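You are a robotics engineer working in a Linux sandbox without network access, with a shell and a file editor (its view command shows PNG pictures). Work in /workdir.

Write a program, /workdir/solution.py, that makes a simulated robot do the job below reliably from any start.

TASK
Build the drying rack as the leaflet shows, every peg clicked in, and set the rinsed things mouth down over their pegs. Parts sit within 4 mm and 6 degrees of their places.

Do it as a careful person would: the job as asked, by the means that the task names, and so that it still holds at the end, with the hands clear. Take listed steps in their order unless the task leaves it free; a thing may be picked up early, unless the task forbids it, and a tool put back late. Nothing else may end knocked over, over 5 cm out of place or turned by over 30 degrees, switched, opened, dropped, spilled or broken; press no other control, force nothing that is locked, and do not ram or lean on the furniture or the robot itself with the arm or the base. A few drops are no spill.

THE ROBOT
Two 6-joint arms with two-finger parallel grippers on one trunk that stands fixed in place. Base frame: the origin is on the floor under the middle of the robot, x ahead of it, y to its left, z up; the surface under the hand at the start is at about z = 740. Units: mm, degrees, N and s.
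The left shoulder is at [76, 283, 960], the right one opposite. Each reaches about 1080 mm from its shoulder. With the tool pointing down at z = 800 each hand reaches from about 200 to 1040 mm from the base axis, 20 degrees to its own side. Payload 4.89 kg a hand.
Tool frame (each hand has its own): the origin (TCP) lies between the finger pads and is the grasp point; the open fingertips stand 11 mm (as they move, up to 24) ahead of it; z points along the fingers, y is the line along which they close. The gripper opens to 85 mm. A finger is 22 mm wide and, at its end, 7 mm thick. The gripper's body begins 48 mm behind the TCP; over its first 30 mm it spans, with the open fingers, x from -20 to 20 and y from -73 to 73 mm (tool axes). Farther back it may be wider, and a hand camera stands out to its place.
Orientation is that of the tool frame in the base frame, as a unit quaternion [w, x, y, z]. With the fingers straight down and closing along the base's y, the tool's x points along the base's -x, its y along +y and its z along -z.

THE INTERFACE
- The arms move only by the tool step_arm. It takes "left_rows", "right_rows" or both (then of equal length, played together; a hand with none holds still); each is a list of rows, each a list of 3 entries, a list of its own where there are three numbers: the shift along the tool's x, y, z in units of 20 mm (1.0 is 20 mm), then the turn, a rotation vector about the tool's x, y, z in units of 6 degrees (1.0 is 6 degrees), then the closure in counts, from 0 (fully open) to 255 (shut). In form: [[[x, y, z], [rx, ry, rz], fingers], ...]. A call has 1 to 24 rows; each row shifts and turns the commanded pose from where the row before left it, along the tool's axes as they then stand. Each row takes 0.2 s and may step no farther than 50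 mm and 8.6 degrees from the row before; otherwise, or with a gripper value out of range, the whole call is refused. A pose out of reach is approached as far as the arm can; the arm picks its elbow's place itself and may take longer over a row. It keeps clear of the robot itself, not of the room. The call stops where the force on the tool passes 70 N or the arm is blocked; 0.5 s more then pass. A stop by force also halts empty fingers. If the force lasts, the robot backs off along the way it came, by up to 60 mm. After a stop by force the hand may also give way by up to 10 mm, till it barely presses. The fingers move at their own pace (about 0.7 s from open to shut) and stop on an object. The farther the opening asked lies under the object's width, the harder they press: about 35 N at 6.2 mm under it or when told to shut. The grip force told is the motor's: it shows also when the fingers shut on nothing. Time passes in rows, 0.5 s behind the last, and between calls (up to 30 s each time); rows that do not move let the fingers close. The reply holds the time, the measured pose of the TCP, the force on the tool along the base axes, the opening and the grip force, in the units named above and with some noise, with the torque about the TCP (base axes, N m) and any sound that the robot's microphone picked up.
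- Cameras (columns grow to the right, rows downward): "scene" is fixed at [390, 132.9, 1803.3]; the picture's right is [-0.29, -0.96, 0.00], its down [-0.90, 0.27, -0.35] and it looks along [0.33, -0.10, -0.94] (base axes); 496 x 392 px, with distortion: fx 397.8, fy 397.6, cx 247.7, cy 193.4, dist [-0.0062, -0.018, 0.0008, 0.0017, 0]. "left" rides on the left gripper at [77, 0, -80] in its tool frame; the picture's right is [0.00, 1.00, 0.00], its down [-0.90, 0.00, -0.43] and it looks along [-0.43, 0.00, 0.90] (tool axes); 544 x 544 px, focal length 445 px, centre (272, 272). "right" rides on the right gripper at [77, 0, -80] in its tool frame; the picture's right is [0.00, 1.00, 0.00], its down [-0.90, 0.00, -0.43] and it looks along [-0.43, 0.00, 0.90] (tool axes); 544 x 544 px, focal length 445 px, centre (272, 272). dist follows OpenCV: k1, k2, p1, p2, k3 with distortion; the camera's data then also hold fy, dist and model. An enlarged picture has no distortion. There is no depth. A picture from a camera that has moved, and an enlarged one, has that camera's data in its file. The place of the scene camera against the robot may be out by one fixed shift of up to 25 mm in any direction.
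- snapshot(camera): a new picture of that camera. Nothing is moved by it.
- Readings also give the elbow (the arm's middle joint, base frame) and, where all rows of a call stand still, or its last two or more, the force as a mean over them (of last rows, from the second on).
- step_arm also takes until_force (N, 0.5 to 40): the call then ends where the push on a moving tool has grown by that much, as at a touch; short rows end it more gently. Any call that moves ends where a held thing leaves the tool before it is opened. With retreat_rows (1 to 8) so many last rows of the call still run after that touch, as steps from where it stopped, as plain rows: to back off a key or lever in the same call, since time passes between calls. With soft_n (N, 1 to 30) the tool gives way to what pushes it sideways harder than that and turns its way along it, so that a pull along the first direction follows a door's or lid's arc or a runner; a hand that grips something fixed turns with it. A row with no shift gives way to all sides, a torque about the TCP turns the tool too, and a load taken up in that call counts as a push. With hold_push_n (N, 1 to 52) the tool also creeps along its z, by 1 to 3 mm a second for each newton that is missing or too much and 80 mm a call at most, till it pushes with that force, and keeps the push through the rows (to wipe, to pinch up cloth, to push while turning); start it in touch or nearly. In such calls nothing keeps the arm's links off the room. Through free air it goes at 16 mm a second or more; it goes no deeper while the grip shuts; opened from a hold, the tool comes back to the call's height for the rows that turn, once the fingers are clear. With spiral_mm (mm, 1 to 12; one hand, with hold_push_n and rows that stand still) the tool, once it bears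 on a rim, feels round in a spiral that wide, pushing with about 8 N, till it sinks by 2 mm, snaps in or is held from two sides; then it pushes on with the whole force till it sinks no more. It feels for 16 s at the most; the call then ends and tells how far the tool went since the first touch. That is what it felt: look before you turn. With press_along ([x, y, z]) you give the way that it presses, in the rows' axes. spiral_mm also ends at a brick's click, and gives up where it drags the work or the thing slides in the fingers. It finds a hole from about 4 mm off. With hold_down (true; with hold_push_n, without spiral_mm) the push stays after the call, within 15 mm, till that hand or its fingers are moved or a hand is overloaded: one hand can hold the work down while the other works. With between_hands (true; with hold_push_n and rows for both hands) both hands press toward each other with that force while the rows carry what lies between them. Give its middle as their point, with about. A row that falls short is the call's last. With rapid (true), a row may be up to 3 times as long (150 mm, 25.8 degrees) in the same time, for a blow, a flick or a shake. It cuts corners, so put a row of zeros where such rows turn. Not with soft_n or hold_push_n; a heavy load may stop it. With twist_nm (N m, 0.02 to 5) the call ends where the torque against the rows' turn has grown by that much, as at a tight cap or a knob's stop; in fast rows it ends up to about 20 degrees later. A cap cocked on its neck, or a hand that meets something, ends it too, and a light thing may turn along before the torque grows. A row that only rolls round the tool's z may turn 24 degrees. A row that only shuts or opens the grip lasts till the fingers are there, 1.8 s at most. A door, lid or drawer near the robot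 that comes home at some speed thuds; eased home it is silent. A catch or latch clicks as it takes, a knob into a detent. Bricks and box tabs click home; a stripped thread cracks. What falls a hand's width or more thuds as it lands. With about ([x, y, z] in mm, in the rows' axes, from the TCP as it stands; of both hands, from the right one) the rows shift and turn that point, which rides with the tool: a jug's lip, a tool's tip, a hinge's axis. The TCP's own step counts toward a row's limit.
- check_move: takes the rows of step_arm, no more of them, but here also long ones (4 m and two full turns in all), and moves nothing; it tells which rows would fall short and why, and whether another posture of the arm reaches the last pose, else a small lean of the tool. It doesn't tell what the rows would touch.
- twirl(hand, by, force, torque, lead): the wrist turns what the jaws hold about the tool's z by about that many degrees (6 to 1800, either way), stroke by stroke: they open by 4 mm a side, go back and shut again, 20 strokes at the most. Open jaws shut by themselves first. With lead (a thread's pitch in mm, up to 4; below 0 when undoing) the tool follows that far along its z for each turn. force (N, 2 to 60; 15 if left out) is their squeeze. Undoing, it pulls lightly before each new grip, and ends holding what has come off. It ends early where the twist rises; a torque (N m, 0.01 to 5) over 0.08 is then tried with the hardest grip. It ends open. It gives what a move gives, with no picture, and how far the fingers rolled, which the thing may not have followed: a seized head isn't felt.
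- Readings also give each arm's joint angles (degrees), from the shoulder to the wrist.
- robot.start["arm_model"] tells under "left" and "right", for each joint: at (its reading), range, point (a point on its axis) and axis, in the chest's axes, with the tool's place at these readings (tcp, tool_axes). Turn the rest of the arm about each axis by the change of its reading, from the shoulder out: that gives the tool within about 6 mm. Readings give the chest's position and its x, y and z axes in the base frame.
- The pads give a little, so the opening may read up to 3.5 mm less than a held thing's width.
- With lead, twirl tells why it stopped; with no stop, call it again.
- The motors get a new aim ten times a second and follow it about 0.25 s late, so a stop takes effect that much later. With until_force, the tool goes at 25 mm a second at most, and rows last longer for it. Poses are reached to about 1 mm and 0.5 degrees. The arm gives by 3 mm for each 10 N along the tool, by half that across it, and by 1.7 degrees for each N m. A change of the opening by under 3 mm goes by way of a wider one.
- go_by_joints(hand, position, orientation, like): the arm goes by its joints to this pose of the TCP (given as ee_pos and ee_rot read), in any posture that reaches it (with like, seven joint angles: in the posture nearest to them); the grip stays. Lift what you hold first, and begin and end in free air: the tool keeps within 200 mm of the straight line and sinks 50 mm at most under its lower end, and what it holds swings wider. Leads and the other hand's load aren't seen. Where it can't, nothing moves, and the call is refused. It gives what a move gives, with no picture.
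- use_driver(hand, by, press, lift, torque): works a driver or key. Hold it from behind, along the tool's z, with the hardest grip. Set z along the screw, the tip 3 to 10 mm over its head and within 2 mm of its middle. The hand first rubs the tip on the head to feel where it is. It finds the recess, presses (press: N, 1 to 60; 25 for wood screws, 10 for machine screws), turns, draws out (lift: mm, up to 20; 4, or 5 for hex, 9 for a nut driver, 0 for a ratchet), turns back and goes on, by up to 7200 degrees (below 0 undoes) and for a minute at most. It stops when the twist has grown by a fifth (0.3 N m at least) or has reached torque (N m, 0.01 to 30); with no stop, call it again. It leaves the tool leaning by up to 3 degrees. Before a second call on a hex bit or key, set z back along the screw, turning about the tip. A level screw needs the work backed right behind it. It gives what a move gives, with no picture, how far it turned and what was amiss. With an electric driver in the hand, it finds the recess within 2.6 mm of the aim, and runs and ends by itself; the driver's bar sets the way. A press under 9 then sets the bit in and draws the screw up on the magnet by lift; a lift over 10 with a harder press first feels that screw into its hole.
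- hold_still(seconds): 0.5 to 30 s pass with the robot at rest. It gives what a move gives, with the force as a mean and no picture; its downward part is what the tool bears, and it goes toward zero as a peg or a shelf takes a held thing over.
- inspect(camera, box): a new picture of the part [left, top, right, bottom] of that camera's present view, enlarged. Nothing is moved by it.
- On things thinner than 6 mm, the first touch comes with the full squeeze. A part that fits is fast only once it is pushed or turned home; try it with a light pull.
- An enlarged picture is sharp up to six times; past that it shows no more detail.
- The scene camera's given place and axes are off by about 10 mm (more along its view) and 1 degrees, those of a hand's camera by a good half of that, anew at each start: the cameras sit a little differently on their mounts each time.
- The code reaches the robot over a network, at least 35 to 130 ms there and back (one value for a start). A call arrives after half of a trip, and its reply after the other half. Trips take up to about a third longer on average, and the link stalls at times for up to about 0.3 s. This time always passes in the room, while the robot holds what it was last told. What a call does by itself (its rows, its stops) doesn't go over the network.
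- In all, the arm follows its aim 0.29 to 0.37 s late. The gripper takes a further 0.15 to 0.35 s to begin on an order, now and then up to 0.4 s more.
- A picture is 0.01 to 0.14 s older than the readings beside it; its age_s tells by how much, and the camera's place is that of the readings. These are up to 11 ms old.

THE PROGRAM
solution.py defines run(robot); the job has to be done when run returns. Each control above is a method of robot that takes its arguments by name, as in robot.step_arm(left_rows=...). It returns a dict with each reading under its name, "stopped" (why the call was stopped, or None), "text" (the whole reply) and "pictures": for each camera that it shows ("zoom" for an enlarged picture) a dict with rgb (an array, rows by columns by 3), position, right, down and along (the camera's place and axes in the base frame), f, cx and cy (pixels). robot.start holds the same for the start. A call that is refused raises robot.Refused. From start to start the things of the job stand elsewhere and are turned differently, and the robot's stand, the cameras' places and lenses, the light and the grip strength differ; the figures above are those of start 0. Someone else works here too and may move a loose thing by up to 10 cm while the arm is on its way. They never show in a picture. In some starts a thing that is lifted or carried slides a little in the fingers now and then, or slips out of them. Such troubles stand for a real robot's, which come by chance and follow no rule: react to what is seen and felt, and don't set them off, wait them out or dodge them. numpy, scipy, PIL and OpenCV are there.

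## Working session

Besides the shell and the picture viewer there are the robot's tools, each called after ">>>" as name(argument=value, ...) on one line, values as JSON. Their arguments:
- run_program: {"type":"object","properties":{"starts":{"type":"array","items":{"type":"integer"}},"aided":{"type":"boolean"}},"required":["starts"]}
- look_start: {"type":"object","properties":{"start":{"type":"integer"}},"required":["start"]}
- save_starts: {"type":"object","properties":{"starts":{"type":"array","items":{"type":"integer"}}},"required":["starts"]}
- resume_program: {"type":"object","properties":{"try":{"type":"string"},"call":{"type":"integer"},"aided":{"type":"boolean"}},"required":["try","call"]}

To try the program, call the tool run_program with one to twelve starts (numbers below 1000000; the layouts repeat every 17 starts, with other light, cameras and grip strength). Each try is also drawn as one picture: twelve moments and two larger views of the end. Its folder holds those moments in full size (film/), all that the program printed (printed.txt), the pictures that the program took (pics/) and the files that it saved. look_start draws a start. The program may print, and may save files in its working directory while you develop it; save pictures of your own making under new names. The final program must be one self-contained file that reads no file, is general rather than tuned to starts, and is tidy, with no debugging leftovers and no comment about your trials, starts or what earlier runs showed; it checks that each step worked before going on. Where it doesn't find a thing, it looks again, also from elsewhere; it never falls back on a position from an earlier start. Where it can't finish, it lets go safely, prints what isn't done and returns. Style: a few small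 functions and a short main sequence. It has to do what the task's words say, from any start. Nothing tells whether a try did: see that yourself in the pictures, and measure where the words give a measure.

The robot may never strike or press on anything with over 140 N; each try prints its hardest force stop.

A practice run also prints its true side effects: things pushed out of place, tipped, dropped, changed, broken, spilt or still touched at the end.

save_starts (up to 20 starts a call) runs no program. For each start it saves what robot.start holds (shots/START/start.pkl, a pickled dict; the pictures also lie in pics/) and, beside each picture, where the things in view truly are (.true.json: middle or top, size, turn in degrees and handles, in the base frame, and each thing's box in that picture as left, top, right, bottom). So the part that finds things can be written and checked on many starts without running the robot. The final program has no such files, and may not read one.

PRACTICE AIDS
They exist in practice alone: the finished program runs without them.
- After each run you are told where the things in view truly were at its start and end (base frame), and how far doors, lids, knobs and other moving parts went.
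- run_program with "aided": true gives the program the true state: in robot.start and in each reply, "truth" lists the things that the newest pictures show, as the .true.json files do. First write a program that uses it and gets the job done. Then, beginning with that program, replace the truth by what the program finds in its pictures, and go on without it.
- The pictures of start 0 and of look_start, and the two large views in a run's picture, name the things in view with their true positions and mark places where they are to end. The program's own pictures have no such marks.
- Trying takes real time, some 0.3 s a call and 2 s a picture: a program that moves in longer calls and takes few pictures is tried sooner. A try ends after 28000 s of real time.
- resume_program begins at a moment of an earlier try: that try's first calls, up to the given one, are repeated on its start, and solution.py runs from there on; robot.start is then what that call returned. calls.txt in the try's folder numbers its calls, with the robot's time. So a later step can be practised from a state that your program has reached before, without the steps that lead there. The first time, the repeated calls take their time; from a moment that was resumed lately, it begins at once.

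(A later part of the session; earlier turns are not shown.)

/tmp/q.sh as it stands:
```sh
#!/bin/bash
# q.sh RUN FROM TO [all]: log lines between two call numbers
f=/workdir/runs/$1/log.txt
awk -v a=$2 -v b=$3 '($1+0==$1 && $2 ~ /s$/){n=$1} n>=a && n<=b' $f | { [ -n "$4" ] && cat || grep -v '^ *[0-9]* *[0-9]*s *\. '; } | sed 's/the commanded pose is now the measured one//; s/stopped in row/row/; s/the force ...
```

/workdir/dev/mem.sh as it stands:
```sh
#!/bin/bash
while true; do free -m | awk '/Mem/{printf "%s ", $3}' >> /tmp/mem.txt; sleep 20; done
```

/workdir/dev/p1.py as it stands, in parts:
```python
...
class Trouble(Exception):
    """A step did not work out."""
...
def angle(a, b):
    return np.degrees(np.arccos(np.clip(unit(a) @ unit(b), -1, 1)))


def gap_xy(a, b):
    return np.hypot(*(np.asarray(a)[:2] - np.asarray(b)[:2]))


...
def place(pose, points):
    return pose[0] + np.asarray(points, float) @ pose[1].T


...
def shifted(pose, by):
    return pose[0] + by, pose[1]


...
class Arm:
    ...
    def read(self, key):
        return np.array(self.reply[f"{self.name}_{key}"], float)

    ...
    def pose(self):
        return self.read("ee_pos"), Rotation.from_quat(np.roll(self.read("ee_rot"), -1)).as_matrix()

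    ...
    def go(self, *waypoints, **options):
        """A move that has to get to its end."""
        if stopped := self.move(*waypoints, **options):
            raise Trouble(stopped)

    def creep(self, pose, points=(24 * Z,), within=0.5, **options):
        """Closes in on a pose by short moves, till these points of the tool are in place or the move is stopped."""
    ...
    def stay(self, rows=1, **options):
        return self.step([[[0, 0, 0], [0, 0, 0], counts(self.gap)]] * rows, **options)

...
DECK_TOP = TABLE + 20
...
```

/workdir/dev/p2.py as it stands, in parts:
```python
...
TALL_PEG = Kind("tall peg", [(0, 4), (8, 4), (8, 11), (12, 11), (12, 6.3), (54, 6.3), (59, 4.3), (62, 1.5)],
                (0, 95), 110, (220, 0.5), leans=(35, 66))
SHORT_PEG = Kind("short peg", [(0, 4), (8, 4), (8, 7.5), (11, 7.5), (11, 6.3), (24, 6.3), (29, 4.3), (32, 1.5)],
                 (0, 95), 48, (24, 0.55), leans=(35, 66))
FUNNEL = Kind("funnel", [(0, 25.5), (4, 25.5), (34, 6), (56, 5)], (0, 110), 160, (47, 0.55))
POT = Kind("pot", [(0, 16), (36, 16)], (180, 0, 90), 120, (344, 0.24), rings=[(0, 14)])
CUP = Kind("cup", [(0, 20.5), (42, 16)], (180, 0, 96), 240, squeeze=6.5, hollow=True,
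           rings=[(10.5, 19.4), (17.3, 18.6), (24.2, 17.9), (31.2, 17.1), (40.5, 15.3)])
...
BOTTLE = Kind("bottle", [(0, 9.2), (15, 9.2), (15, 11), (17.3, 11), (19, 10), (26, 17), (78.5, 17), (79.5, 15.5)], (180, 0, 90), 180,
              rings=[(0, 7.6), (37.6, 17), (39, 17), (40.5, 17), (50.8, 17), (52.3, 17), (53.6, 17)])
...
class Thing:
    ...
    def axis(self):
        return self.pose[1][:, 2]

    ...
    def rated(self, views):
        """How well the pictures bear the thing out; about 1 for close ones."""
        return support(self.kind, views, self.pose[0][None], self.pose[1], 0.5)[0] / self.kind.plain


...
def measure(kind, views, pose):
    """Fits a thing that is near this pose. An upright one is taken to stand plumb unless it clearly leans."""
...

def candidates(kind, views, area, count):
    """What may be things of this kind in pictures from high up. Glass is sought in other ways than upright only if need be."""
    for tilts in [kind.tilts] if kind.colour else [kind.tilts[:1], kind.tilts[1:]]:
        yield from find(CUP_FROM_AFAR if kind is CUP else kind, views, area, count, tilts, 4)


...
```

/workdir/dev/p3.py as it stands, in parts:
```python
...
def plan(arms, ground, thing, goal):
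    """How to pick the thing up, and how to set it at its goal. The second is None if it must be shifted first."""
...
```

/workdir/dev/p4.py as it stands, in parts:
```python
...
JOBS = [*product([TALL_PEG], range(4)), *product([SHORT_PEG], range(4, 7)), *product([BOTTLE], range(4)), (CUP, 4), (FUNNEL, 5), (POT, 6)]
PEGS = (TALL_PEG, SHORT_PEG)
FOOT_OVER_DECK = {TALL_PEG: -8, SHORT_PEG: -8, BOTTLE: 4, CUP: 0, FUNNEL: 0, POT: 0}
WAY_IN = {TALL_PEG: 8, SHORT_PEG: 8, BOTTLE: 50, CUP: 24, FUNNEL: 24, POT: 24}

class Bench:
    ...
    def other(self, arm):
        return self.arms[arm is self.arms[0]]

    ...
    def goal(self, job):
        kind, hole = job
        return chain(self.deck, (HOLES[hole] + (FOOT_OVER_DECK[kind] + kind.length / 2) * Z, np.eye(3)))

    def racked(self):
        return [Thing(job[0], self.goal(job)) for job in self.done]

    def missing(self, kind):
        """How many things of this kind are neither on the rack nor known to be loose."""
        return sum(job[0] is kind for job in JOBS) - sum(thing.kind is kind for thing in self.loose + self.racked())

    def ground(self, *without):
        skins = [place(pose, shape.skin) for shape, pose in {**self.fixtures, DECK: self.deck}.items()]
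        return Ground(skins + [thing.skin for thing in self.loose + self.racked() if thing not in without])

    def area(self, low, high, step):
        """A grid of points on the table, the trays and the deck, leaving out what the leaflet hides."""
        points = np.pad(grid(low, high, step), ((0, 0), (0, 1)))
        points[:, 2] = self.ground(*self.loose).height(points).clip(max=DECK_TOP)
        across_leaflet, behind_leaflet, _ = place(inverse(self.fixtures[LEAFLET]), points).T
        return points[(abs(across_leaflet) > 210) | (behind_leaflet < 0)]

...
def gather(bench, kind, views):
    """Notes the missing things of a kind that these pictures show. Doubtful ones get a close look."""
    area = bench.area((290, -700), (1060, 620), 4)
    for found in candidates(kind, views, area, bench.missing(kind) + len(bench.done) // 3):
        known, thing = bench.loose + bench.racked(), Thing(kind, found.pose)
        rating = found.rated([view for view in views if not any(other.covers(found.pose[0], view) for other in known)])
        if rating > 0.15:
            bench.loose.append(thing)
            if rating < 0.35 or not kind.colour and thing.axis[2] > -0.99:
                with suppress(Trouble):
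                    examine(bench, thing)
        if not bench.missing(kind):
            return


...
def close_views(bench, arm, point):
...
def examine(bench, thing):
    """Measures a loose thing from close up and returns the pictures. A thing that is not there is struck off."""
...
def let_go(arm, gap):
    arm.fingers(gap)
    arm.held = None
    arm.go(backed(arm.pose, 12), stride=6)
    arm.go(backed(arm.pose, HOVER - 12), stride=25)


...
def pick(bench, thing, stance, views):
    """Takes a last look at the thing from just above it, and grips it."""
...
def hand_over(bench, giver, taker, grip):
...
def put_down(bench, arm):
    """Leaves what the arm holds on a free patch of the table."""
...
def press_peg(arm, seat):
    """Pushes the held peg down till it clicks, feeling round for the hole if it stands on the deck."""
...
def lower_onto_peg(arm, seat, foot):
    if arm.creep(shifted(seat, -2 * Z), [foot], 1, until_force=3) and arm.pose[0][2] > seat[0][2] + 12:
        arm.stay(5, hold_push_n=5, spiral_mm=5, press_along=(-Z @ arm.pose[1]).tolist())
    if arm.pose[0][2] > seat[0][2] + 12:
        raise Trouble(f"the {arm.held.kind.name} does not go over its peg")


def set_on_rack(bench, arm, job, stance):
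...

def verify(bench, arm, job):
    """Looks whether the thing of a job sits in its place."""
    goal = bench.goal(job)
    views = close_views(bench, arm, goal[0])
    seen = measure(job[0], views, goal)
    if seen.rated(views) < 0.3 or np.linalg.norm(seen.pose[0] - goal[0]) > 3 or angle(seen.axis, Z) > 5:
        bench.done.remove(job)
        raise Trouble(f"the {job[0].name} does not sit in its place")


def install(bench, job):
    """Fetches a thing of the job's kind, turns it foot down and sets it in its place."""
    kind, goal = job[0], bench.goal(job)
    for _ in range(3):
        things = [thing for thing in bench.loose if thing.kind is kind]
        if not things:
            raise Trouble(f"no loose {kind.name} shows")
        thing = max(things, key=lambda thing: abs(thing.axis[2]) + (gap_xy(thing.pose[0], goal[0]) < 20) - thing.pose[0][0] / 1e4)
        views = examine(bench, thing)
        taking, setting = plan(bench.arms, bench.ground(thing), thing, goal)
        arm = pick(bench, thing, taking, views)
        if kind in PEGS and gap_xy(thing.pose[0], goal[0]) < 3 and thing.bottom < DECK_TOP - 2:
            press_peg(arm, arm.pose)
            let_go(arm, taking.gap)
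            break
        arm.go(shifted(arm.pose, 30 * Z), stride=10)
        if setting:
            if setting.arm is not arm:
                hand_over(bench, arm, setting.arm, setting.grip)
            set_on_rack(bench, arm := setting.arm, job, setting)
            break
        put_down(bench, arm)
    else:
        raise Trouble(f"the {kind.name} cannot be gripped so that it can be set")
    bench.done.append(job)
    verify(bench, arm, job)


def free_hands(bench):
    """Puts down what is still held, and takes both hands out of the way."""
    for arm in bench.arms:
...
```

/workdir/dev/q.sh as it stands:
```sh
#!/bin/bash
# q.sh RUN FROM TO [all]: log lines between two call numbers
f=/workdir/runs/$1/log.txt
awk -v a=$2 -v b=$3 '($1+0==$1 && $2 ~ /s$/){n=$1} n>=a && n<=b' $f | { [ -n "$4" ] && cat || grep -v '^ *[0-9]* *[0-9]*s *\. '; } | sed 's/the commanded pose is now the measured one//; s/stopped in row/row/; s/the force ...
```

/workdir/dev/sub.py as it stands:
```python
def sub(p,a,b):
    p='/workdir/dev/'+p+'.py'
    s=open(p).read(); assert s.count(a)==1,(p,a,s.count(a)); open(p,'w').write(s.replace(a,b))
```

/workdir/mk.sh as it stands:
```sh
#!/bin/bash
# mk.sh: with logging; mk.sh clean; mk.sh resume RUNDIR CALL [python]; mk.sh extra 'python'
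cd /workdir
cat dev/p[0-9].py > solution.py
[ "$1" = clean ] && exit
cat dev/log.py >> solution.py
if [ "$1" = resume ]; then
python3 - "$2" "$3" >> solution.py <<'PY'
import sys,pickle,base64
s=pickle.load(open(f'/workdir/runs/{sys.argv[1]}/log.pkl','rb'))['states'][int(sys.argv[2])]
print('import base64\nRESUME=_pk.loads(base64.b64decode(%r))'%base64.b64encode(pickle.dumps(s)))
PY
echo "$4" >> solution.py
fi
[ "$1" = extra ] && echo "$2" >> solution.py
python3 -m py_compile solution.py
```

```bash
cd /workdir; dev/q.sh 023_start35 348 453 | cut -c1-200; dev/q.sh 023_start35 436 453 all | grep ' \. ' | cut -c1-150
```

```text
 348   628s      rated 0.90 short peg [ 578.  -168.1  769.4] tilt 0 err [-0.  -0.1  1.4] ttilt 1
 348   628s   = short peg [ 577.  -168.6  768. ] tilt 0 err [-1.  -0.6  0. ] ttilt 1 cpu 0.6
 348   628s persist install ('bottle', 0)
 348   628s  examine bottle [ 449.5 -100.3  779.2]
 354   646s      rated 1.00 bottle [ 449.2 -100.2  779.4] tilt 180 err [ 1.2 -0.2 -0.6] ttilt 0
 354   646s   = bottle [ 449.2 -100.2  779.4] tilt 180 err [ 1.2 -0.2 -0.6] ttilt 0 rated 1.00 cpu 1.9
 354   646s  plan 
 354   646s   = right w18 at [ 449.2 -100.2  801.3] tilt 0 gap 51.5 cost 0 -> left w18 at [661.7   1.  845.1] tilt 0 gap 51.5 cost 0 cpu 0.7
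 354   646s  pick 
 356   653s      rated 1.09 bottle [ 449.2 -100.3  779.5] tilt 180 err [ 1.2 -0.3 -0.5] ttilt 0
 356   653s   take bottle [ 449.2 -100.3  779.5] tilt 180 err [ 1.2 -0.3 -0.5] ttilt 0
 362   662s    = right held [-0.5 -0.  22.4] ax [ 0.   0.  57.3] bottle [448.8 -99.4 778.7] tilt 180 err [ 0.8  0.6 -1.3] ttilt 0 gap 33.5 cpu 0.0
 363   664s  hand_over 
 366   679s   check_hold 
 368   679s       rated 0.77 bottle [ 561.7 -119.7 1000.7] tilt 65 err [-0.3  0.3 -0.3] ttilt 115
 368   679s    = right held [ 0.1 -0.3 21. ] ax [-0.4  0.1 57.3] bottle [ 561.7 -119.7 1000.7] tilt 65 err [-0.3  0.3 -0.3] ttilt 115 gap 33.5 cpu 0.4
 368   679s   take bottle [ 561.7 -119.7 1000.7] tilt 65 err [-0.3  0.3 -0.3] ttilt 115
 374   688s    = left held [ 0.1 -0.  41.2] ax [  0.    0.  -57.3] bottle [ 561.8 -119.9 1000.1] tilt 65 err [ 0.8  0.1 -0.9] ttilt 115 gap 33.9 cpu 0.0
 374   688s   let_go 
 377   692s   check_hold 
 379   692s       rated 0.76 bottle [ 561.4 -119.8 1001. ] tilt 65 err [ 0.4  0.2 -0. ] ttilt 115
 379   692s    = left held [-0.6 -0.2 40.6] ax [ -0.7  -0.1 -57.3] bottle [ 561.4 -119.8 1001. ] tilt 65 err [ 0.4  0.2 -0. ] ttilt 115 gap 33.9 cpu 0.5
 381   702s  set_on_rack 
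 383   706s   follow_deck 
 383   706s    = deck [618.2 -88.3 760. ] yaw -89.9 tilt 0.0 | true [618.0, -88.0, 763.0] -90.0 0 cpu 0.1
 383   706s   check_hold 
 384   706s       rated 0.79 bottle [660.5   1.1 929.8] tilt 2 err [ 0.5 -0.9 -1.2] ttilt 179
 384   706s    = left held [-0.6 -0.8 41.8] ax [ -0.7   1.4 -57.3] bottle [660.5   1.1 929.8] tilt 2 err [ 0.5 -0.9 -1.2] ttilt 179 gap 33.9 cpu 0.4
 388   711s   lower_onto_peg seat [660.9   2.  845.5]
 395   718s   let_go 
 398   722s  verify 
 402   731s      rated 0.97 bottle [663.    2.7 804.4] tilt 0 err [-0.  -0.3  0.4] ttilt 180
 402   731s   = bottle [662.1   1.8 803.8] tilt 0 err [-0.9 -1.2 -0.2] ttilt 180 cpu 0.7
 402   731s persist install ('bottle', 1)
 402   731s  examine bottle [ 457.4 -383.1  779.4]
 408   750s      rated 1.01 bottle [ 456.6 -383.1  780.2] tilt 180 err [ 0.6 -1.1  0.2] ttilt 0
 408   750s   = bottle [ 456.6 -383.1  780.2] tilt 180 err [ 0.6 -1.1  0.2] ttilt 0 rated 1.01 cpu 2.0
 408   750s  plan 
 408   750s   = right w12 at [ 456.6 -383.1  802.1] tilt 0 gap 51.5 cost 0 -> left w17 at [662.2 -58.2 845.1] tilt 0 gap 51.5 cost 0 cpu 0.7
 408   750s  pick 
 410   758s      rated 1.09 bottle [ 456.6 -383.   780.2] tilt 180 err [ 0.6 -1.   0.2] ttilt 0
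 410   758s   take bottle [ 456.6 -383.   780.2] tilt 180 err [ 0.6 -1.   0.2] ttilt 0
 416   767s    = right held [ 0.2  0.  21.8] ax [ 0.   0.  57.3] bottle [ 456.5 -383.3  780.2] tilt 180 err [ 0.5 -0.3  0.2] ttilt 0 gap 34.1 cpu 0.0
 417   769s  hand_over 
 420   784s   check_hold 
 422   784s       rated 0.81 bottle [ 561.2 -120.7 1000.6] tilt 65 err [0.2 0.3 0.6] ttilt 115
 422   784s    = right held [ 0.7 -0.5 21.9] ax [-0.4  0.1 57.3] bottle [ 561.2 -120.7 1000.6] tilt 65 err [0.2 0.3 0.6] ttilt 115 gap 34.1 cpu 0.4
 422   784s   take bottle [ 561.2 -120.7 1000.6] tilt 65 err [0.2 0.3 0.6] ttilt 115
 425   791s    = left held [-0.3 -0.  41.2] ax [  0.    0.  -57.3] bottle [ 561.4 -120.5 1000.6] tilt 65 err [0.4 0.5 0.6] ttilt 115 gap 34.0 cpu 0.0
 425   791s   let_go 
 428   794s   check_hold 
 430   794s       rated 0.77 bottle [ 561.6 -121.  1000.4] tilt 64 err [0.6 0.  0.4] ttilt 115
 430   794s    = left held [-0.4 -0.1 41.8] ax [ -0.9  -0.1 -57.3] bottle [ 561.6 -121.  1000.4] tilt 64 err [0.6 0.  0.4] ttilt 115 gap 34.0 cpu 0.5
 432   804s  set_on_rack 
 434   808s   follow_deck 
 434   808s    = deck [618.1 -88.2 760. ] yaw -90.1 tilt 0.0 | true [618.0, -88.0, 763.0] -90.0 0 cpu 0.1
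 434   808s   check_hold 
 435   808s       rated 0.64 bottle [662.6 -58.3 927.1] tilt 3 err [-0.4 -0.3 -0.9] ttilt 179
 435   808s    = left held [-0.5 -1.  42.1] ax [ -0.9   2.4 -57.2] bottle [662.6 -58.3 927.1] tilt 3 err [-0.4 -0.3 -0.9] ttilt 179 gap 34.0 cpu 0.4
 440   814s   lower_onto_peg seat [660.8 -57.9 845.8]
 446   820s      > left {'until_force': 3} [660.9 -57.8 853.4] F [-0.3  0.2 -0.6] gap 34.0 | row 1 (left hand): touch; the commanded pose now lies on the row's line, as far along as the tool got
 446   820s   let_go 
 449   824s  verify 
 453   833s      rated 0.97 bottle [665.1 -56.1 804.7] tilt 2 err [ 0.1 -0.1  0.7] ttilt 178
 453   833s   !! verify the bottle does not sit in its place
 453   833s  free_hands 
 436   810s     . left 3 {} [659.1 -57.5 907.5] F [0.3 1.1 0.5] gap 34.0
 437   811s     . left 1 {'until_force': 4} [661.8 -58.  899.5] F [-0.4  0.4 -0.1] gap 34.0
 438   812s     . left 1 {'until_force': 4} [661.  -58.7 898.5] F [ 0.5  0.5 -0.3] gap 34.0
 439   813s     . left 1 {'until_force': 4} [661.  -58.6 898.5] F [ 0.8 -0.1  0.9] gap 34.0
 440   814s     . left 1 {'until_force': 4} [660.4 -57.6 899.2] F [-0.8  0.5 -0.9] gap 34.0
 441   815s      . left 1 {'until_force': 3} [660.5 -57.9 890.2] F [-0.5  0.1  0.4] gap 34.0
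 442   816s      . left 1 {'until_force': 3} [659.5 -58.2 881.6] F [-0.3 -0.2 -0.5] gap 34.0
 443   817s      . left 1 {'until_force': 3} [659.8 -58.  872.5] F [-0.3  0.6 -0.7] gap 34.0
 444   818s      . left 1 {'until_force': 3} [660.5 -58.  863.9] F [-1.7 -0.4  1.8] gap 34.0
 445   819s      . left 1 {'until_force': 3} [659.9 -58.2 854.9] F [-0.1 -0.4  1.3] gap 34.0
 447   822s      . left 1 {} [660.9 -57.7 853.1] F [ 0.2  0.3 -0.5] gap 51.7
 448   823s      . left 3 {} [660.7 -57.4 864.2] F [ 0.6 -0.1  0.2] gap 51.7
 449   824s      . left 3 {} [656.9 -58.6 932.4] F [ 0.4  0.1 -0.8] gap 51.7
 450   828s     . left 10 {} [620.8  54.3 948.3] F [ 0.1 -1.1 -0.6] gap 85.2
 452   833s     . left 22 {} [ 550.8 -104.9  947.4] F [ 0.8 -1.   0.2] gap 85.2
```

```bash
cd /workdir; dev/q.sh 023_start35 102 348 | grep -v 'rated 0\.[0-9]* [a-z]* peg.*err\|let_go\|follow_deck\|check_hold *$\|pick *$\|plan *$\|verify *$\|set_on_rack' | cut -c1-210
```

```text
 102   150s      rated 0.72 funnel [ 640.6 -404.5  772.5] tilt 0 err [ 0.6 -0.5  0.5] ttilt 0
 102   150s      rated 0.96 pot [ 841.7 -476.9  759.1] tilt 180 err [ 1.7 -0.9  1.1] ttilt 0
 102   150s      rated 0.62 bottle [ 449.5 -100.3  779.2] tilt 180 err [ 1.5 -0.3 -0.8] ttilt 0
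 102   150s      rated 0.55 bottle [ 462.7 -236.5  779.6] tilt 180 err [ 1.7 -0.5 -0.4] ttilt 0
 102   150s      rated 0.50 bottle [ 688.2 -533.4  779.9] tilt 180 err [ 1.2 -0.4 -0.1] ttilt 0
 102   150s      rated 0.50 bottle [ 457.4 -383.1  779.4] tilt 180 err [ 1.4 -1.1 -0.6] ttilt 0
 102   150s      rated 0.73 cup [ 693.  -313.7  766.2] tilt 180 no truth
 102   150s   = deck [617.2 -88.2 760. ] yaw -90.2 tilt 0.0 | true [616.0, -88.0, 763.0] -90.0 0
        tall peg [826.9 221.9 772.4] tilt 0
        tall peg [815.  192.6 749.7] tilt 95
        tall peg [741.5 140.8 777.2] tilt 0
        tall peg [766.6 320.3 765.6] tilt 72
        short peg [760.9 364.8 757.7] tilt 0
        short peg [844.9 154.9 757.7] tilt 0
        short peg [807.  154.8 758. ] tilt 0
        funnel [ 640.6 -404.5  772.5] tilt 0
        pot [ 841.7 -476.9  759.1] tilt 180
        bottle [ 449.5 -100.3  779.2] tilt 180
        bottle [ 462.7 -236.5  779.6] tilt 180
        bottle [ 688.2 -533.4  779.9] tilt 180
        bottle [ 457.4 -383.1  779.4] tilt 180
        cup [ 693.  -313.7  766.2] tilt 180
        fix [636.8 217.1 740. ] -102
        fix [ 636.2 -363.8  740. ] 102
        fix [788.  -87.3 740. ] -91 cpu 46.4
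 102   150s persist install ('tall peg', 0)
 102   150s  examine tall peg [741.5 140.8 777.2]
 106   188s   = tall peg [741.1 140.4 776.2] tilt 0 err [ 0.1 -0.6  1.2] ttilt 0 rated 0.71 cpu 1.4
 106   188s   = left w18 at [741.1 140.4 808.4] tilt 0 gap 30.5 cost 0 -> left w18 at [661.6   1.6 815.2] tilt 0 gap 30.5 cost 0 cpu 0.7
 108   194s   take tall peg [741.1 140.5 776.2] tilt 0 err [ 0.1 -0.5  1.2] ttilt 0
 114   203s    = left held [ 0.1 -0.  32.3] ax [  0.    0.  -57.3] tall peg [741.5 140.6 776.3] tilt 1 err [ 0.5 -0.4  1.3] ttilt 0 gap 12.2 cpu 0.0
 117   207s    = deck [616.8 -88.1 760. ] yaw -90.1 tilt 0.0 | true [616.0, -88.0, 763.0] -90.0 0 cpu 0.1
 118   207s    = left held [ 0.1  0.1 34.1] ax [ -0.    0.3 -57.3] tall peg [664.    1.2 906.6] tilt 0 err [ 1.  -0.8 -0.4] ttilt 1 gap 12.2 cpu 0.3
 123   213s   press_peg seat [661.    1.5 817.1]
 124   216s      > left {'hold_push_n': 16} [661.9   1.6 816.3] F [-2.9  1.1 14.5] gap 12.2 | heard: snap
 131   228s   = tall peg [661.    1.8 783. ] tilt 0 err [ 0.  -0.2  0. ] ttilt 0 cpu 0.8
 131   228s persist install ('tall peg', 1)
 131   228s  examine tall peg [826.9 221.9 772.4]
 135   238s   = tall peg [826.6 221.7 771.9] tilt 0 err [ 0.6 -0.3  0.9] ttilt 0 rated 0.89 cpu 1.3
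 135   238s   = left w18 at [826.6 221.7 804.1] tilt 0 gap 30.5 cost 0 -> left w17 at [660.9 -58.2 815.2] tilt 0 gap 30.5 cost 0 cpu 0.5
 137   244s   take tall peg [826.6 221.7 771.9] tilt 0 err [ 0.6 -0.3  0.9] ttilt 0
 143   253s    = left held [ 0.4 -0.  33. ] ax [  0.    0.  -57.3] tall peg [826.7 221.5 771.9] tilt 0 err [ 0.7 -0.5  0.9] ttilt 1 gap 12.3 cpu 0.0
 146   258s    = deck [617.  -87.8 760. ] yaw -90.2 tilt 0.0 | true [616.0, -87.0, 763.0] -90.0 0 cpu 0.1
 147   258s    = left held [ 0.4  0.  34.1] ax [ -0.   -0.6 -57.3] tall peg [662.3 -58.7 904.9] tilt 1 err [ 0.3 -0.7 -0.1] ttilt 1 gap 12.3 cpu 0.3
 150   262s   press_peg seat [661.6 -58.  817.1]
 151   265s      > left {'hold_push_n': 16} [662.1 -58.2 816.7] F [ 0.4  1.2 15.4] gap 12.3 | heard: snap
 158   277s   = tall peg [661.1 -58.  783. ] tilt 0 err [ 0.1 -0.   0. ] ttilt 1 cpu 0.7
 158   277s persist install ('tall peg', 2)
 158   277s  examine tall peg [766.6 320.3 765.6]
 162   286s   = tall peg [766.1 319.9 765.7] tilt 70 err [ 0.1 -0.1  0.7] ttilt 69 rated 0.85 cpu 1.3
 162   286s   = left w12 at [770.6 318.6 784.5] tilt 5 gap 30.5 cost 5 -> None cpu 6.3
 164   296s   take tall peg [766.1 320.  765.8] tilt 70 err [0.1 0.  0.8] ttilt 69
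 170   305s    = left held [ 2.8  0.  18.5] ax [ 55.3   0.  -14.8] tall peg [766.  319.7 765.9] tilt 70 err [-0.  -0.3  0.9] ttilt 70 gap 12.5 cpu 0.0
 171   306s  put_down 
 175   315s     > left {'until_force': 2.5} [416.1  19.5 768.5] F [-0.6  0.5  0.7] gap 12.5 | row 1 (left hand): touch; the commanded pose now lies on the row's line, as far along as the tool got
 178   319s  examine tall peg [419.8  19.4 750.1]
 182   326s      rated 1.11 tall peg [420.6  19.1 748.7] tilt 97 err [ 0.6  0.1 -0.3] ttilt 96
 182   326s   = tall peg [420.6  19.1 748.7] tilt 97 err [ 0.6  0.1 -0.3] ttilt 96 rated 1.11 cpu 1.1
 182   326s   = left w16 at [425.1  19.1 766.6] tilt 7 gap 30.5 cost 0 -> right w18 at [ 660.8 -118.   815.2] tilt 0 gap 30.5 cost 0 cpu 0.6
 184   332s      rated 1.11 tall peg [420.8  19.  748.8] tilt 97 err [ 0.8  0.  -0.2] ttilt 96
 184   332s   take tall peg [420.8  19.  748.8] tilt 97 err [ 0.8  0.  -0.2] ttilt 96
 189   340s    = left held [ 6.5  0.  17.5] ax [57.3  0.  -0. ] tall peg [420.7  18.7 748.7] tilt 97 err [ 0.7 -0.3 -0.3] ttilt 96 gap 11.8 cpu 0.0
 190   342s  hand_over 
 194   352s    = left held [ 6.7 -0.3 17.6] ax [57.3  0.1 -0.1] tall peg [658.  121.  900.2] tilt 45 err [-0.  -1.   0.2] ttilt 45 gap 12.1 cpu 0.3
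 194   352s   take tall peg [658.  121.  900.2] tilt 45 err [-0.  -1.   0.2] ttilt 45
 198   360s    = right held [ 0.1 -0.  32.7] ax [  0.    0.  -57.3] tall peg [656.7 120.6 900.2] tilt 45 err [-1.3 -0.4  0.2] ttilt 45 gap 12.4 cpu 0.0
 203   364s    = right held [-1.  -0.2 34. ] ax [ -0.1  -0.2 -57.3] tall peg [658.2 121.2 900. ] tilt 45 err [ 0.2 -0.8  0. ] ttilt 45 gap 12.4 cpu 0.3
 206   373s    = deck [617. -88. 760.] yaw -90.2 tilt 0.0 | true [616.0, -87.0, 763.0] -90.0 0 cpu 0.1
 207   373s    = right held [-1.  -0.5 34. ] ax [ -0.1  -0.4 -57.3] tall peg [ 661.2 -118.7  904.1] tilt 0 err [ 1.2 -0.7  0.1] ttilt 1 gap 12.4 cpu 0.2
 212   379s   press_peg seat [ 659.7 -117.8  817. ]
 213   382s      > right {'hold_push_n': 16} [ 660.3 -117.4  818.5] F [-1.2 -1.2 16.8] gap 12.4 | heard: snap
 220   395s   = tall peg [ 660.9 -118.2  783. ] tilt 0 err [ 0.9 -0.2  0. ] ttilt 0 cpu 0.8
 220   395s persist install ('tall peg', 3)
 220   395s  examine tall peg [815.  192.6 749.7]
 225   409s      rated 1.01 tall peg [814.  192.3 748.8] tilt 96 err [ 1.  -0.7 -0.2] ttilt 96
 225   409s   = tall peg [814.  192.3 748.8] tilt 96 err [ 1.  -0.7 -0.2] ttilt 96 rated 1.01 cpu 1.4
 225   409s   = left w-7 at [810.3 196.6 768.7] tilt 11 gap 17.5 cost 4 -> right w18 at [ 660.6 -178.2  815.2] tilt 0 gap 30.5 cost 0 cpu 0.6
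 227   415s   take tall peg [813.8 192.4 748.8] tilt 95 err [ 0.8 -0.6 -0.2] ttilt 96
 231   422s    = left held [-6.2 -0.  19.5] ax [-57.3   0.   -0. ] tall peg [813.9 192.7 749.5] tilt 95 err [ 0.9 -0.3  0.5] ttilt 96 gap 12.2 cpu 0.0
 232   424s  hand_over 
 237   437s    = left held [-4.8 -0.1 19.2] ax [-57.3   1.8   0.9] tall peg [461.1 120.2 900.1] tilt 47 err [1.1 1.2 0.1] ttilt 46 gap 12.2 cpu 0.3
 237   437s   take tall peg [461.1 120.2 900.1] tilt 47 err [1.1 1.2 0.1] ttilt 46
 243   446s    = right held [ 0.6 -0.  32.1] ax [  0.    0.  -57.3] tall peg [461.  120.1 900.1] tilt 46 err [1.  1.1 0.1] ttilt 46 gap 12.6 cpu 0.0
 248   450s    = right held [ 0.6 -0.  32.1] ax [  0.    0.  -57.3] tall peg [461.  120.1 900.1] tilt 46 err [1.  1.1 0.1] ttilt 46 gap 12.6 cpu 0.3
 252   462s    = deck [617.3 -88.  760. ] yaw -90.2 tilt 0.0 | true [616.0, -87.0, 763.0] -90.0 0 cpu 0.1
 253   462s    = right held [ 0.6  0.3 32.3] ax [ -0.    2.5 -57.2] tall peg [ 658.  -179.5  904.9] tilt 3 err [ 1.   0.5 -1.1] ttilt 1 gap 12.5 cpu 0.2
 259   469s   press_peg seat [ 661.8 -179.8  815.3]
 260   472s      > right {'hold_push_n': 16} [ 662.8 -180.2  814.2] F [-2.4  0.7 16.1] gap 12.5 | heard: snap
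 268   487s   = tall peg [ 661.  -178.2  783. ] tilt 0 err [-0.   0.8  0. ] ttilt 1 cpu 0.7
 268   487s persist install ('short peg', 4)
 268   487s  examine short peg [760.9 364.8 757.7]
 273   499s   = short peg [760.3 364.9 757.8] tilt 0 err [ 0.3 -0.1  1.8] ttilt 0 rated 0.90 cpu 1.2
 273   499s   = left w18 at [760.3 364.9 780.6] tilt 0 gap 30.5 cost 0 -> left w18 at [577.6  -7.9 790.7] tilt 0 gap 30.5 cost 0 cpu 0.8
 275   505s   take short peg [760.3 364.9 757.7] tilt 0 err [ 0.3 -0.1  1.7] ttilt 0
 279   512s    = left held [ 0.  -0.  22.3] ax [  0.    0.  -57.3] short peg [760.5 365.4 757.9] tilt 1 err [0.5 0.4 1.9] ttilt 0 gap 12.2 cpu 0.0
 282   517s    = deck [616.9 -88.5 760. ] yaw -90.3 tilt 0.0 | true [617.0, -88.0, 763.0] -90.0 0 cpu 0.1
 283   517s    = left held [ 0.  -0.4 23.6] ax [  0.   -1.4 -57.3] short peg [577.7  -5.5 895.3] tilt 1 err [-0.3 -0.5  0.3] ttilt 1 gap 12.2 cpu 0.2
 288   523s   press_peg seat [577.7  -7.5 791.6]
 289   526s      > left {'hold_push_n': 16} [578.2  -7.1 791.8] F [-3.3  2.1 15.2] gap 12.2 | heard: snap
 296   537s   = short peg [577.3  -8.3 768. ] tilt 0 err [ 0.3 -0.3  0. ] ttilt 1 cpu 0.8
 296   537s persist install ('short peg', 5)
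 296   537s  examine short peg [807.  154.8 758. ]
 300   545s   = short peg [806.4 154.8 757.6] tilt 0 err [ 0.4 -0.2  1.6] ttilt 0 rated 0.84 cpu 1.2
 300   545s   = left w9 at [806.4 154.8 780.3] tilt 0 gap 30.5 cost 0 -> left w17 at [576.9 -88.3 790.7] tilt 0 gap 30.5 cost 0 cpu 0.9
 302   552s   take short peg [806.3 154.8 757.5] tilt 0 err [ 0.3 -0.2  1.5] ttilt 0
 308   560s    = left held [ 0.4  0.  22.6] ax [  0.    0.  -57.3] short peg [805.4 155.1 758.6] tilt 0 err [-0.6  0.1  2.6] ttilt 0 gap 12.4 cpu 0.0
 311   565s    = deck [617.6 -88.1 760. ] yaw -90.3 tilt 0.0 | true [617.0, -88.0, 763.0] -90.0 0 cpu 0.1
 312   565s    = left held [ 0.4  0.2 23.4] ax [ -0.   -0.2 -57.3] short peg [576.  -87.  891.6] tilt 1 err [-0.   0.   1.6] ttilt 1 gap 12.4 cpu 0.2
 314   569s   press_peg seat [577.8 -88.3 791.4]
 315   571s      > left {'hold_push_n': 16} [578.5 -89.  793.2] F [-1.6  3.3 14.6] gap 12.4 | heard: snap
 322   582s   = short peg [577.6 -87.9 768. ] tilt 0 err [-0.4  0.1  0. ] ttilt 4 cpu 0.6
 322   582s persist install ('short peg', 6)
 322   582s  examine short peg [844.9 154.9 757.7]
 326   590s   = short peg [844.4 154.8 757.8] tilt 0 err [ 0.4 -0.2  1.8] ttilt 0 rated 0.85 cpu 1.2
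 326   590s   = left w1 at [842.4 158.3 780. ] tilt 15 gap 30.5 cost 4 -> left w9 at [ 574.1 -165.3  790.2] tilt 15 gap 30.5 cost 4 cpu 0.9
 328   597s   take short peg [844.4 154.8 757.6] tilt 0 err [ 0.4 -0.2  1.6] ttilt 0
 331   603s    = left held [ 1.6 -0.  22.6] ax [-14.8   0.  -55.3] short peg [844.5 154.9 757.6] tilt 0 err [ 0.5 -0.1  1.6] ttilt 0 gap 12.3 cpu 0.0
 334   609s    = deck [617.3 -88.8 760. ] yaw -90.2 tilt 0.0 | true [617.0, -88.0, 763.0] -90.0 0 cpu 0.1
 335   609s    = left held [ 1.7 -0.5 23.3] ax [-14.8   0.7 -55.3] short peg [ 577.7 -167.6  892.9] tilt 1 err [-0.3 -0.6  0.9] ttilt 1 gap 12.3 cpu 0.2
 340   615s   press_peg seat [ 573.8 -165.6  790.9]
 341   618s      > left {'hold_push_n': 16} [ 574.8 -165.9  791.7] F [-4.   2.1 15.7] gap 12.3 | heard: snap
 348   628s   = short peg [ 577.  -168.6  768. ] tilt 0 err [-1.  -0.6  0. ] ttilt 1 cpu 0.6
 348   628s persist install ('bottle', 0)
 348   628s  examine bottle [ 449.5 -100.3  779.2]
```

```bash
cd /workdir; cat > /tmp/ed7.py <<'E'
exec(open('dev/sub.py').read())
sub('p4','''WAY_IN = {''','''PLAY = {TALL_PEG: 4, SHORT_PEG: 4, BOTTLE: 7, CUP: 9, FUNNEL: 9, POT: 8}
WAY_IN = {''')
sub('p4','''    def racked(self):''','''    def sits(self, thing, job):
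        """Whether the thing stands upright and right down in the job's place."""
        off = thing.pose[0] - self.goal(job)[0]
        return np.hypot(off[0], off[1]) < PLAY[thing.kind] and abs(off[2]) < 4 and angle(thing.axis, Z) < 10

    def racked(self):''')
sub('p4','''    area = bench.area((290, -700), (1060, 620), 4)
    for found in candidates(kind, views, area, bench.missing(kind) + len(bench.done) // 3):
        known, thing = bench.loose + bench.racked(), Thing(kind, found.pose)
''','''    area, job = bench.area((290, -700), (1060, 620), 4), JOBS[len(bench.done)]
    at_goal = [measure(kind, views, bench.goal(job))] if job[0] is kind else []
    for found in candidates(kind, views, area, bench.missing(kind) + len(bench.done) // 3, at_goal):
        thing = Thing(kind, found.pose)
        known = bench.loose + [other for other in bench.racked() if kind in PEGS or other.kind not in PEGS]
''')
sub('p2','''def candidates(kind, views, area, count):
    """What may be things of this kind in pictures from high up. Glass is sought in other ways than upright only if need be."""
''','''def candidates(kind, views, area, count, first):
    """What may be things of this kind in pictures from high up. Glass is sought in other ways than upright only if need be."""
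    yield from first
''')
sub('p4','''    if seen.rated(views) < 0.3 or np.linalg.norm(seen.pose[0] - goal[0]) > 3 or angle(seen.axis, Z) > 5:''','''    if seen.rated(views) < 0.3 or not bench.sits(seen, job):''')
sub('p4','''    if arm.creep(shifted(seat, -2 * Z), [foot], 1, until_force=3) and arm.pose[0][2] > seat[0][2] + 12:
        arm.stay(5''','''    """Lowers the held thing gently till it stands, feeling round for the way if it lands on the tip of its peg."""
    for force in (3, 5):
        if arm.pose[0][2] > seat[0][2] + 2:
            arm.creep(shifted(seat, -2 * Z), [foot], 1, until_force=force)
    if arm.pose[0][2] > seat[0][2] + 12:
        arm.stay(5''')
sub('p4','''        views = examine(bench, thing)
        taking''','''        views = examine(bench, thing)
        if kind not in PEGS and bench.sits(thing, job):
            bench.loose.remove(thing)
            bench.done.append(job)
            return
        taking''')
sub('p4','''key=lambda thing: abs(thing.axis[2]) + (gap_xy(thing.pose[0], goal[0]) < 20) -''','''key=lambda thing: abs(thing.axis[2]) + 2 * (gap_xy(thing.pose[0], goal[0]) < 20) -''')
E
python3 /tmp/ed7.py; grep -n "def install" -A36 dev/p4.py
```

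```text
344:def install(bench, job):
345-    """Fetches a thing of the job's kind, turns it foot down and sets it in its place."""
346-    kind, goal = job[0], bench.goal(job)
347-    for _ in range(3):
348-        things = [thing for thing in bench.loose if thing.kind is kind]
349-        if not things:
350-            raise Trouble(f"no loose {kind.name} shows")
351-        thing = max(things, key=lambda thing: abs(thing.axis[2]) + 2 * (gap_xy(thing.pose[0], goal[0]) < 20) - thing.pose[0][0] / 1e4)
352-        views = examine(bench, thing)
353-        if kind not in PEGS and bench.sits(thing, job):
354-            bench.loose.remove(thing)
355-            bench.done.append(job)
356-            return
357-        taking, setting = plan(bench.arms, bench.ground(thing), thing, goal)
358-        arm = pick(bench, thing, taking, views)
359-        if kind in PEGS and gap_xy(thing.pose[0], goal[0]) < 3 and thing.bottom < DECK_TOP - 2:
360-            press_peg(arm, arm.pose)
361-            let_go(arm, taking.gap)
362-            break
363-        arm.go(shifted(arm.pose, 30 * Z), stride=10)
364-        if setting:
365-            if setting.arm is not arm:
366-                hand_over(bench, arm, setting.arm, setting.grip)
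367-            set_on_rack(bench, arm := setting.arm, job, setting)
368-            break
369-        put_down(bench, arm)
370-    else:
371-        raise Trouble(f"the {kind.name} cannot be gripped so that it can be set")
372-    bench.done.append(job)
373-    verify(bench, arm, job)
374-
375-
376-def free_hands(bench):
377-    """Puts down what is still held, and takes both hands out of the way."""
378-    for arm in bench.arms:
379-        firm = arm.held and arm.grips
380-        if not firm or bench.other(arm).held:
```

```bash
cd /workdir; cat > /tmp/ed8.py <<'E'
exec(open('dev/sub.py').read())
s=open('dev/p4.py').read()
a=s.index('def verify('); b=s.index('def free_hands(')
open('dev/p4.py','w').write(s[:a]+'''def verify(bench, arm, job):
    """Looks whether the thing of a job sits in its place, and ticks the job off."""
    thing = Thing(job[0], bench.goal(job))
    bench.loose.append(thing)
    views = close_views(bench, arm, thing.pose[0])
    seen = measure(thing.kind, views, thing.pose)
    if seen.rated(views) < 0.3 or not bench.sits(seen, job):
        raise Trouble(f"the {thing.kind.name} does not sit in its place")
    bench.tick_off(job, thing)


def choose(bench, job):
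    """The loose thing to use for a job: one that is at its place already, else the most upright."""
    things, goal = [thing for thing in bench.loose if thing.kind is job[0]], bench.goal(job)
    if not things:
        raise Trouble(f"no loose {job[0].name} shows")
    return max(things, key=lambda thing: abs(thing.axis[2]) + 2 * (gap_xy(thing.pose[0], goal[0]) < 20) - thing.pose[0][0] / 1e4)


def install(bench, job):
    """Fetches a thing of the job's kind, turns it foot down and sets it in its place."""
    kind, goal = job[0], bench.goal(job)
    for _ in range(3):
        thing = choose(bench, job)
        views = examine(bench, thing)
        if kind not in PEGS and bench.sits(thing, job):
            return bench.tick_off(job, thing)
        taking, setting = plan(bench.arms, bench.ground(thing), thing, goal)
        arm = pick(bench, thing, taking, views)
        if kind in PEGS and gap_xy(thing.pose[0], goal[0]) < 3 and thing.bottom < DECK_TOP - 2:
            press_peg(arm, arm.pose)
            let_go(arm, taking.gap)
            return verify(bench, arm, job)
        arm.go(shifted(arm.pose, 30 * Z), stride=10)
        if setting:
            if setting.arm is not arm:
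                hand_over(bench, arm, setting.arm, setting.grip)
            set_on_rack(bench, setting.arm, job, setting)
            return verify(bench, setting.arm, job)
        put_down(bench, arm)
    raise Trouble(f"the {kind.name} cannot be gripped so that it can be set")


'''+s[b:])
sub('p4','''    def racked(self):''','''    def tick_off(self, job, thing):
        self.loose.remove(thing)
        self.done.append(job)

    def racked(self):''')
E
python3 /tmp/ed8.py; ./mk.sh; pgrep -f mem.sh; : > /tmp/mem.txt; (setsid nohup dev/mem.sh >/dev/null 2>&1 &) ; sleep 1; cat /tmp/mem.txt
```

```text
(no output)
```

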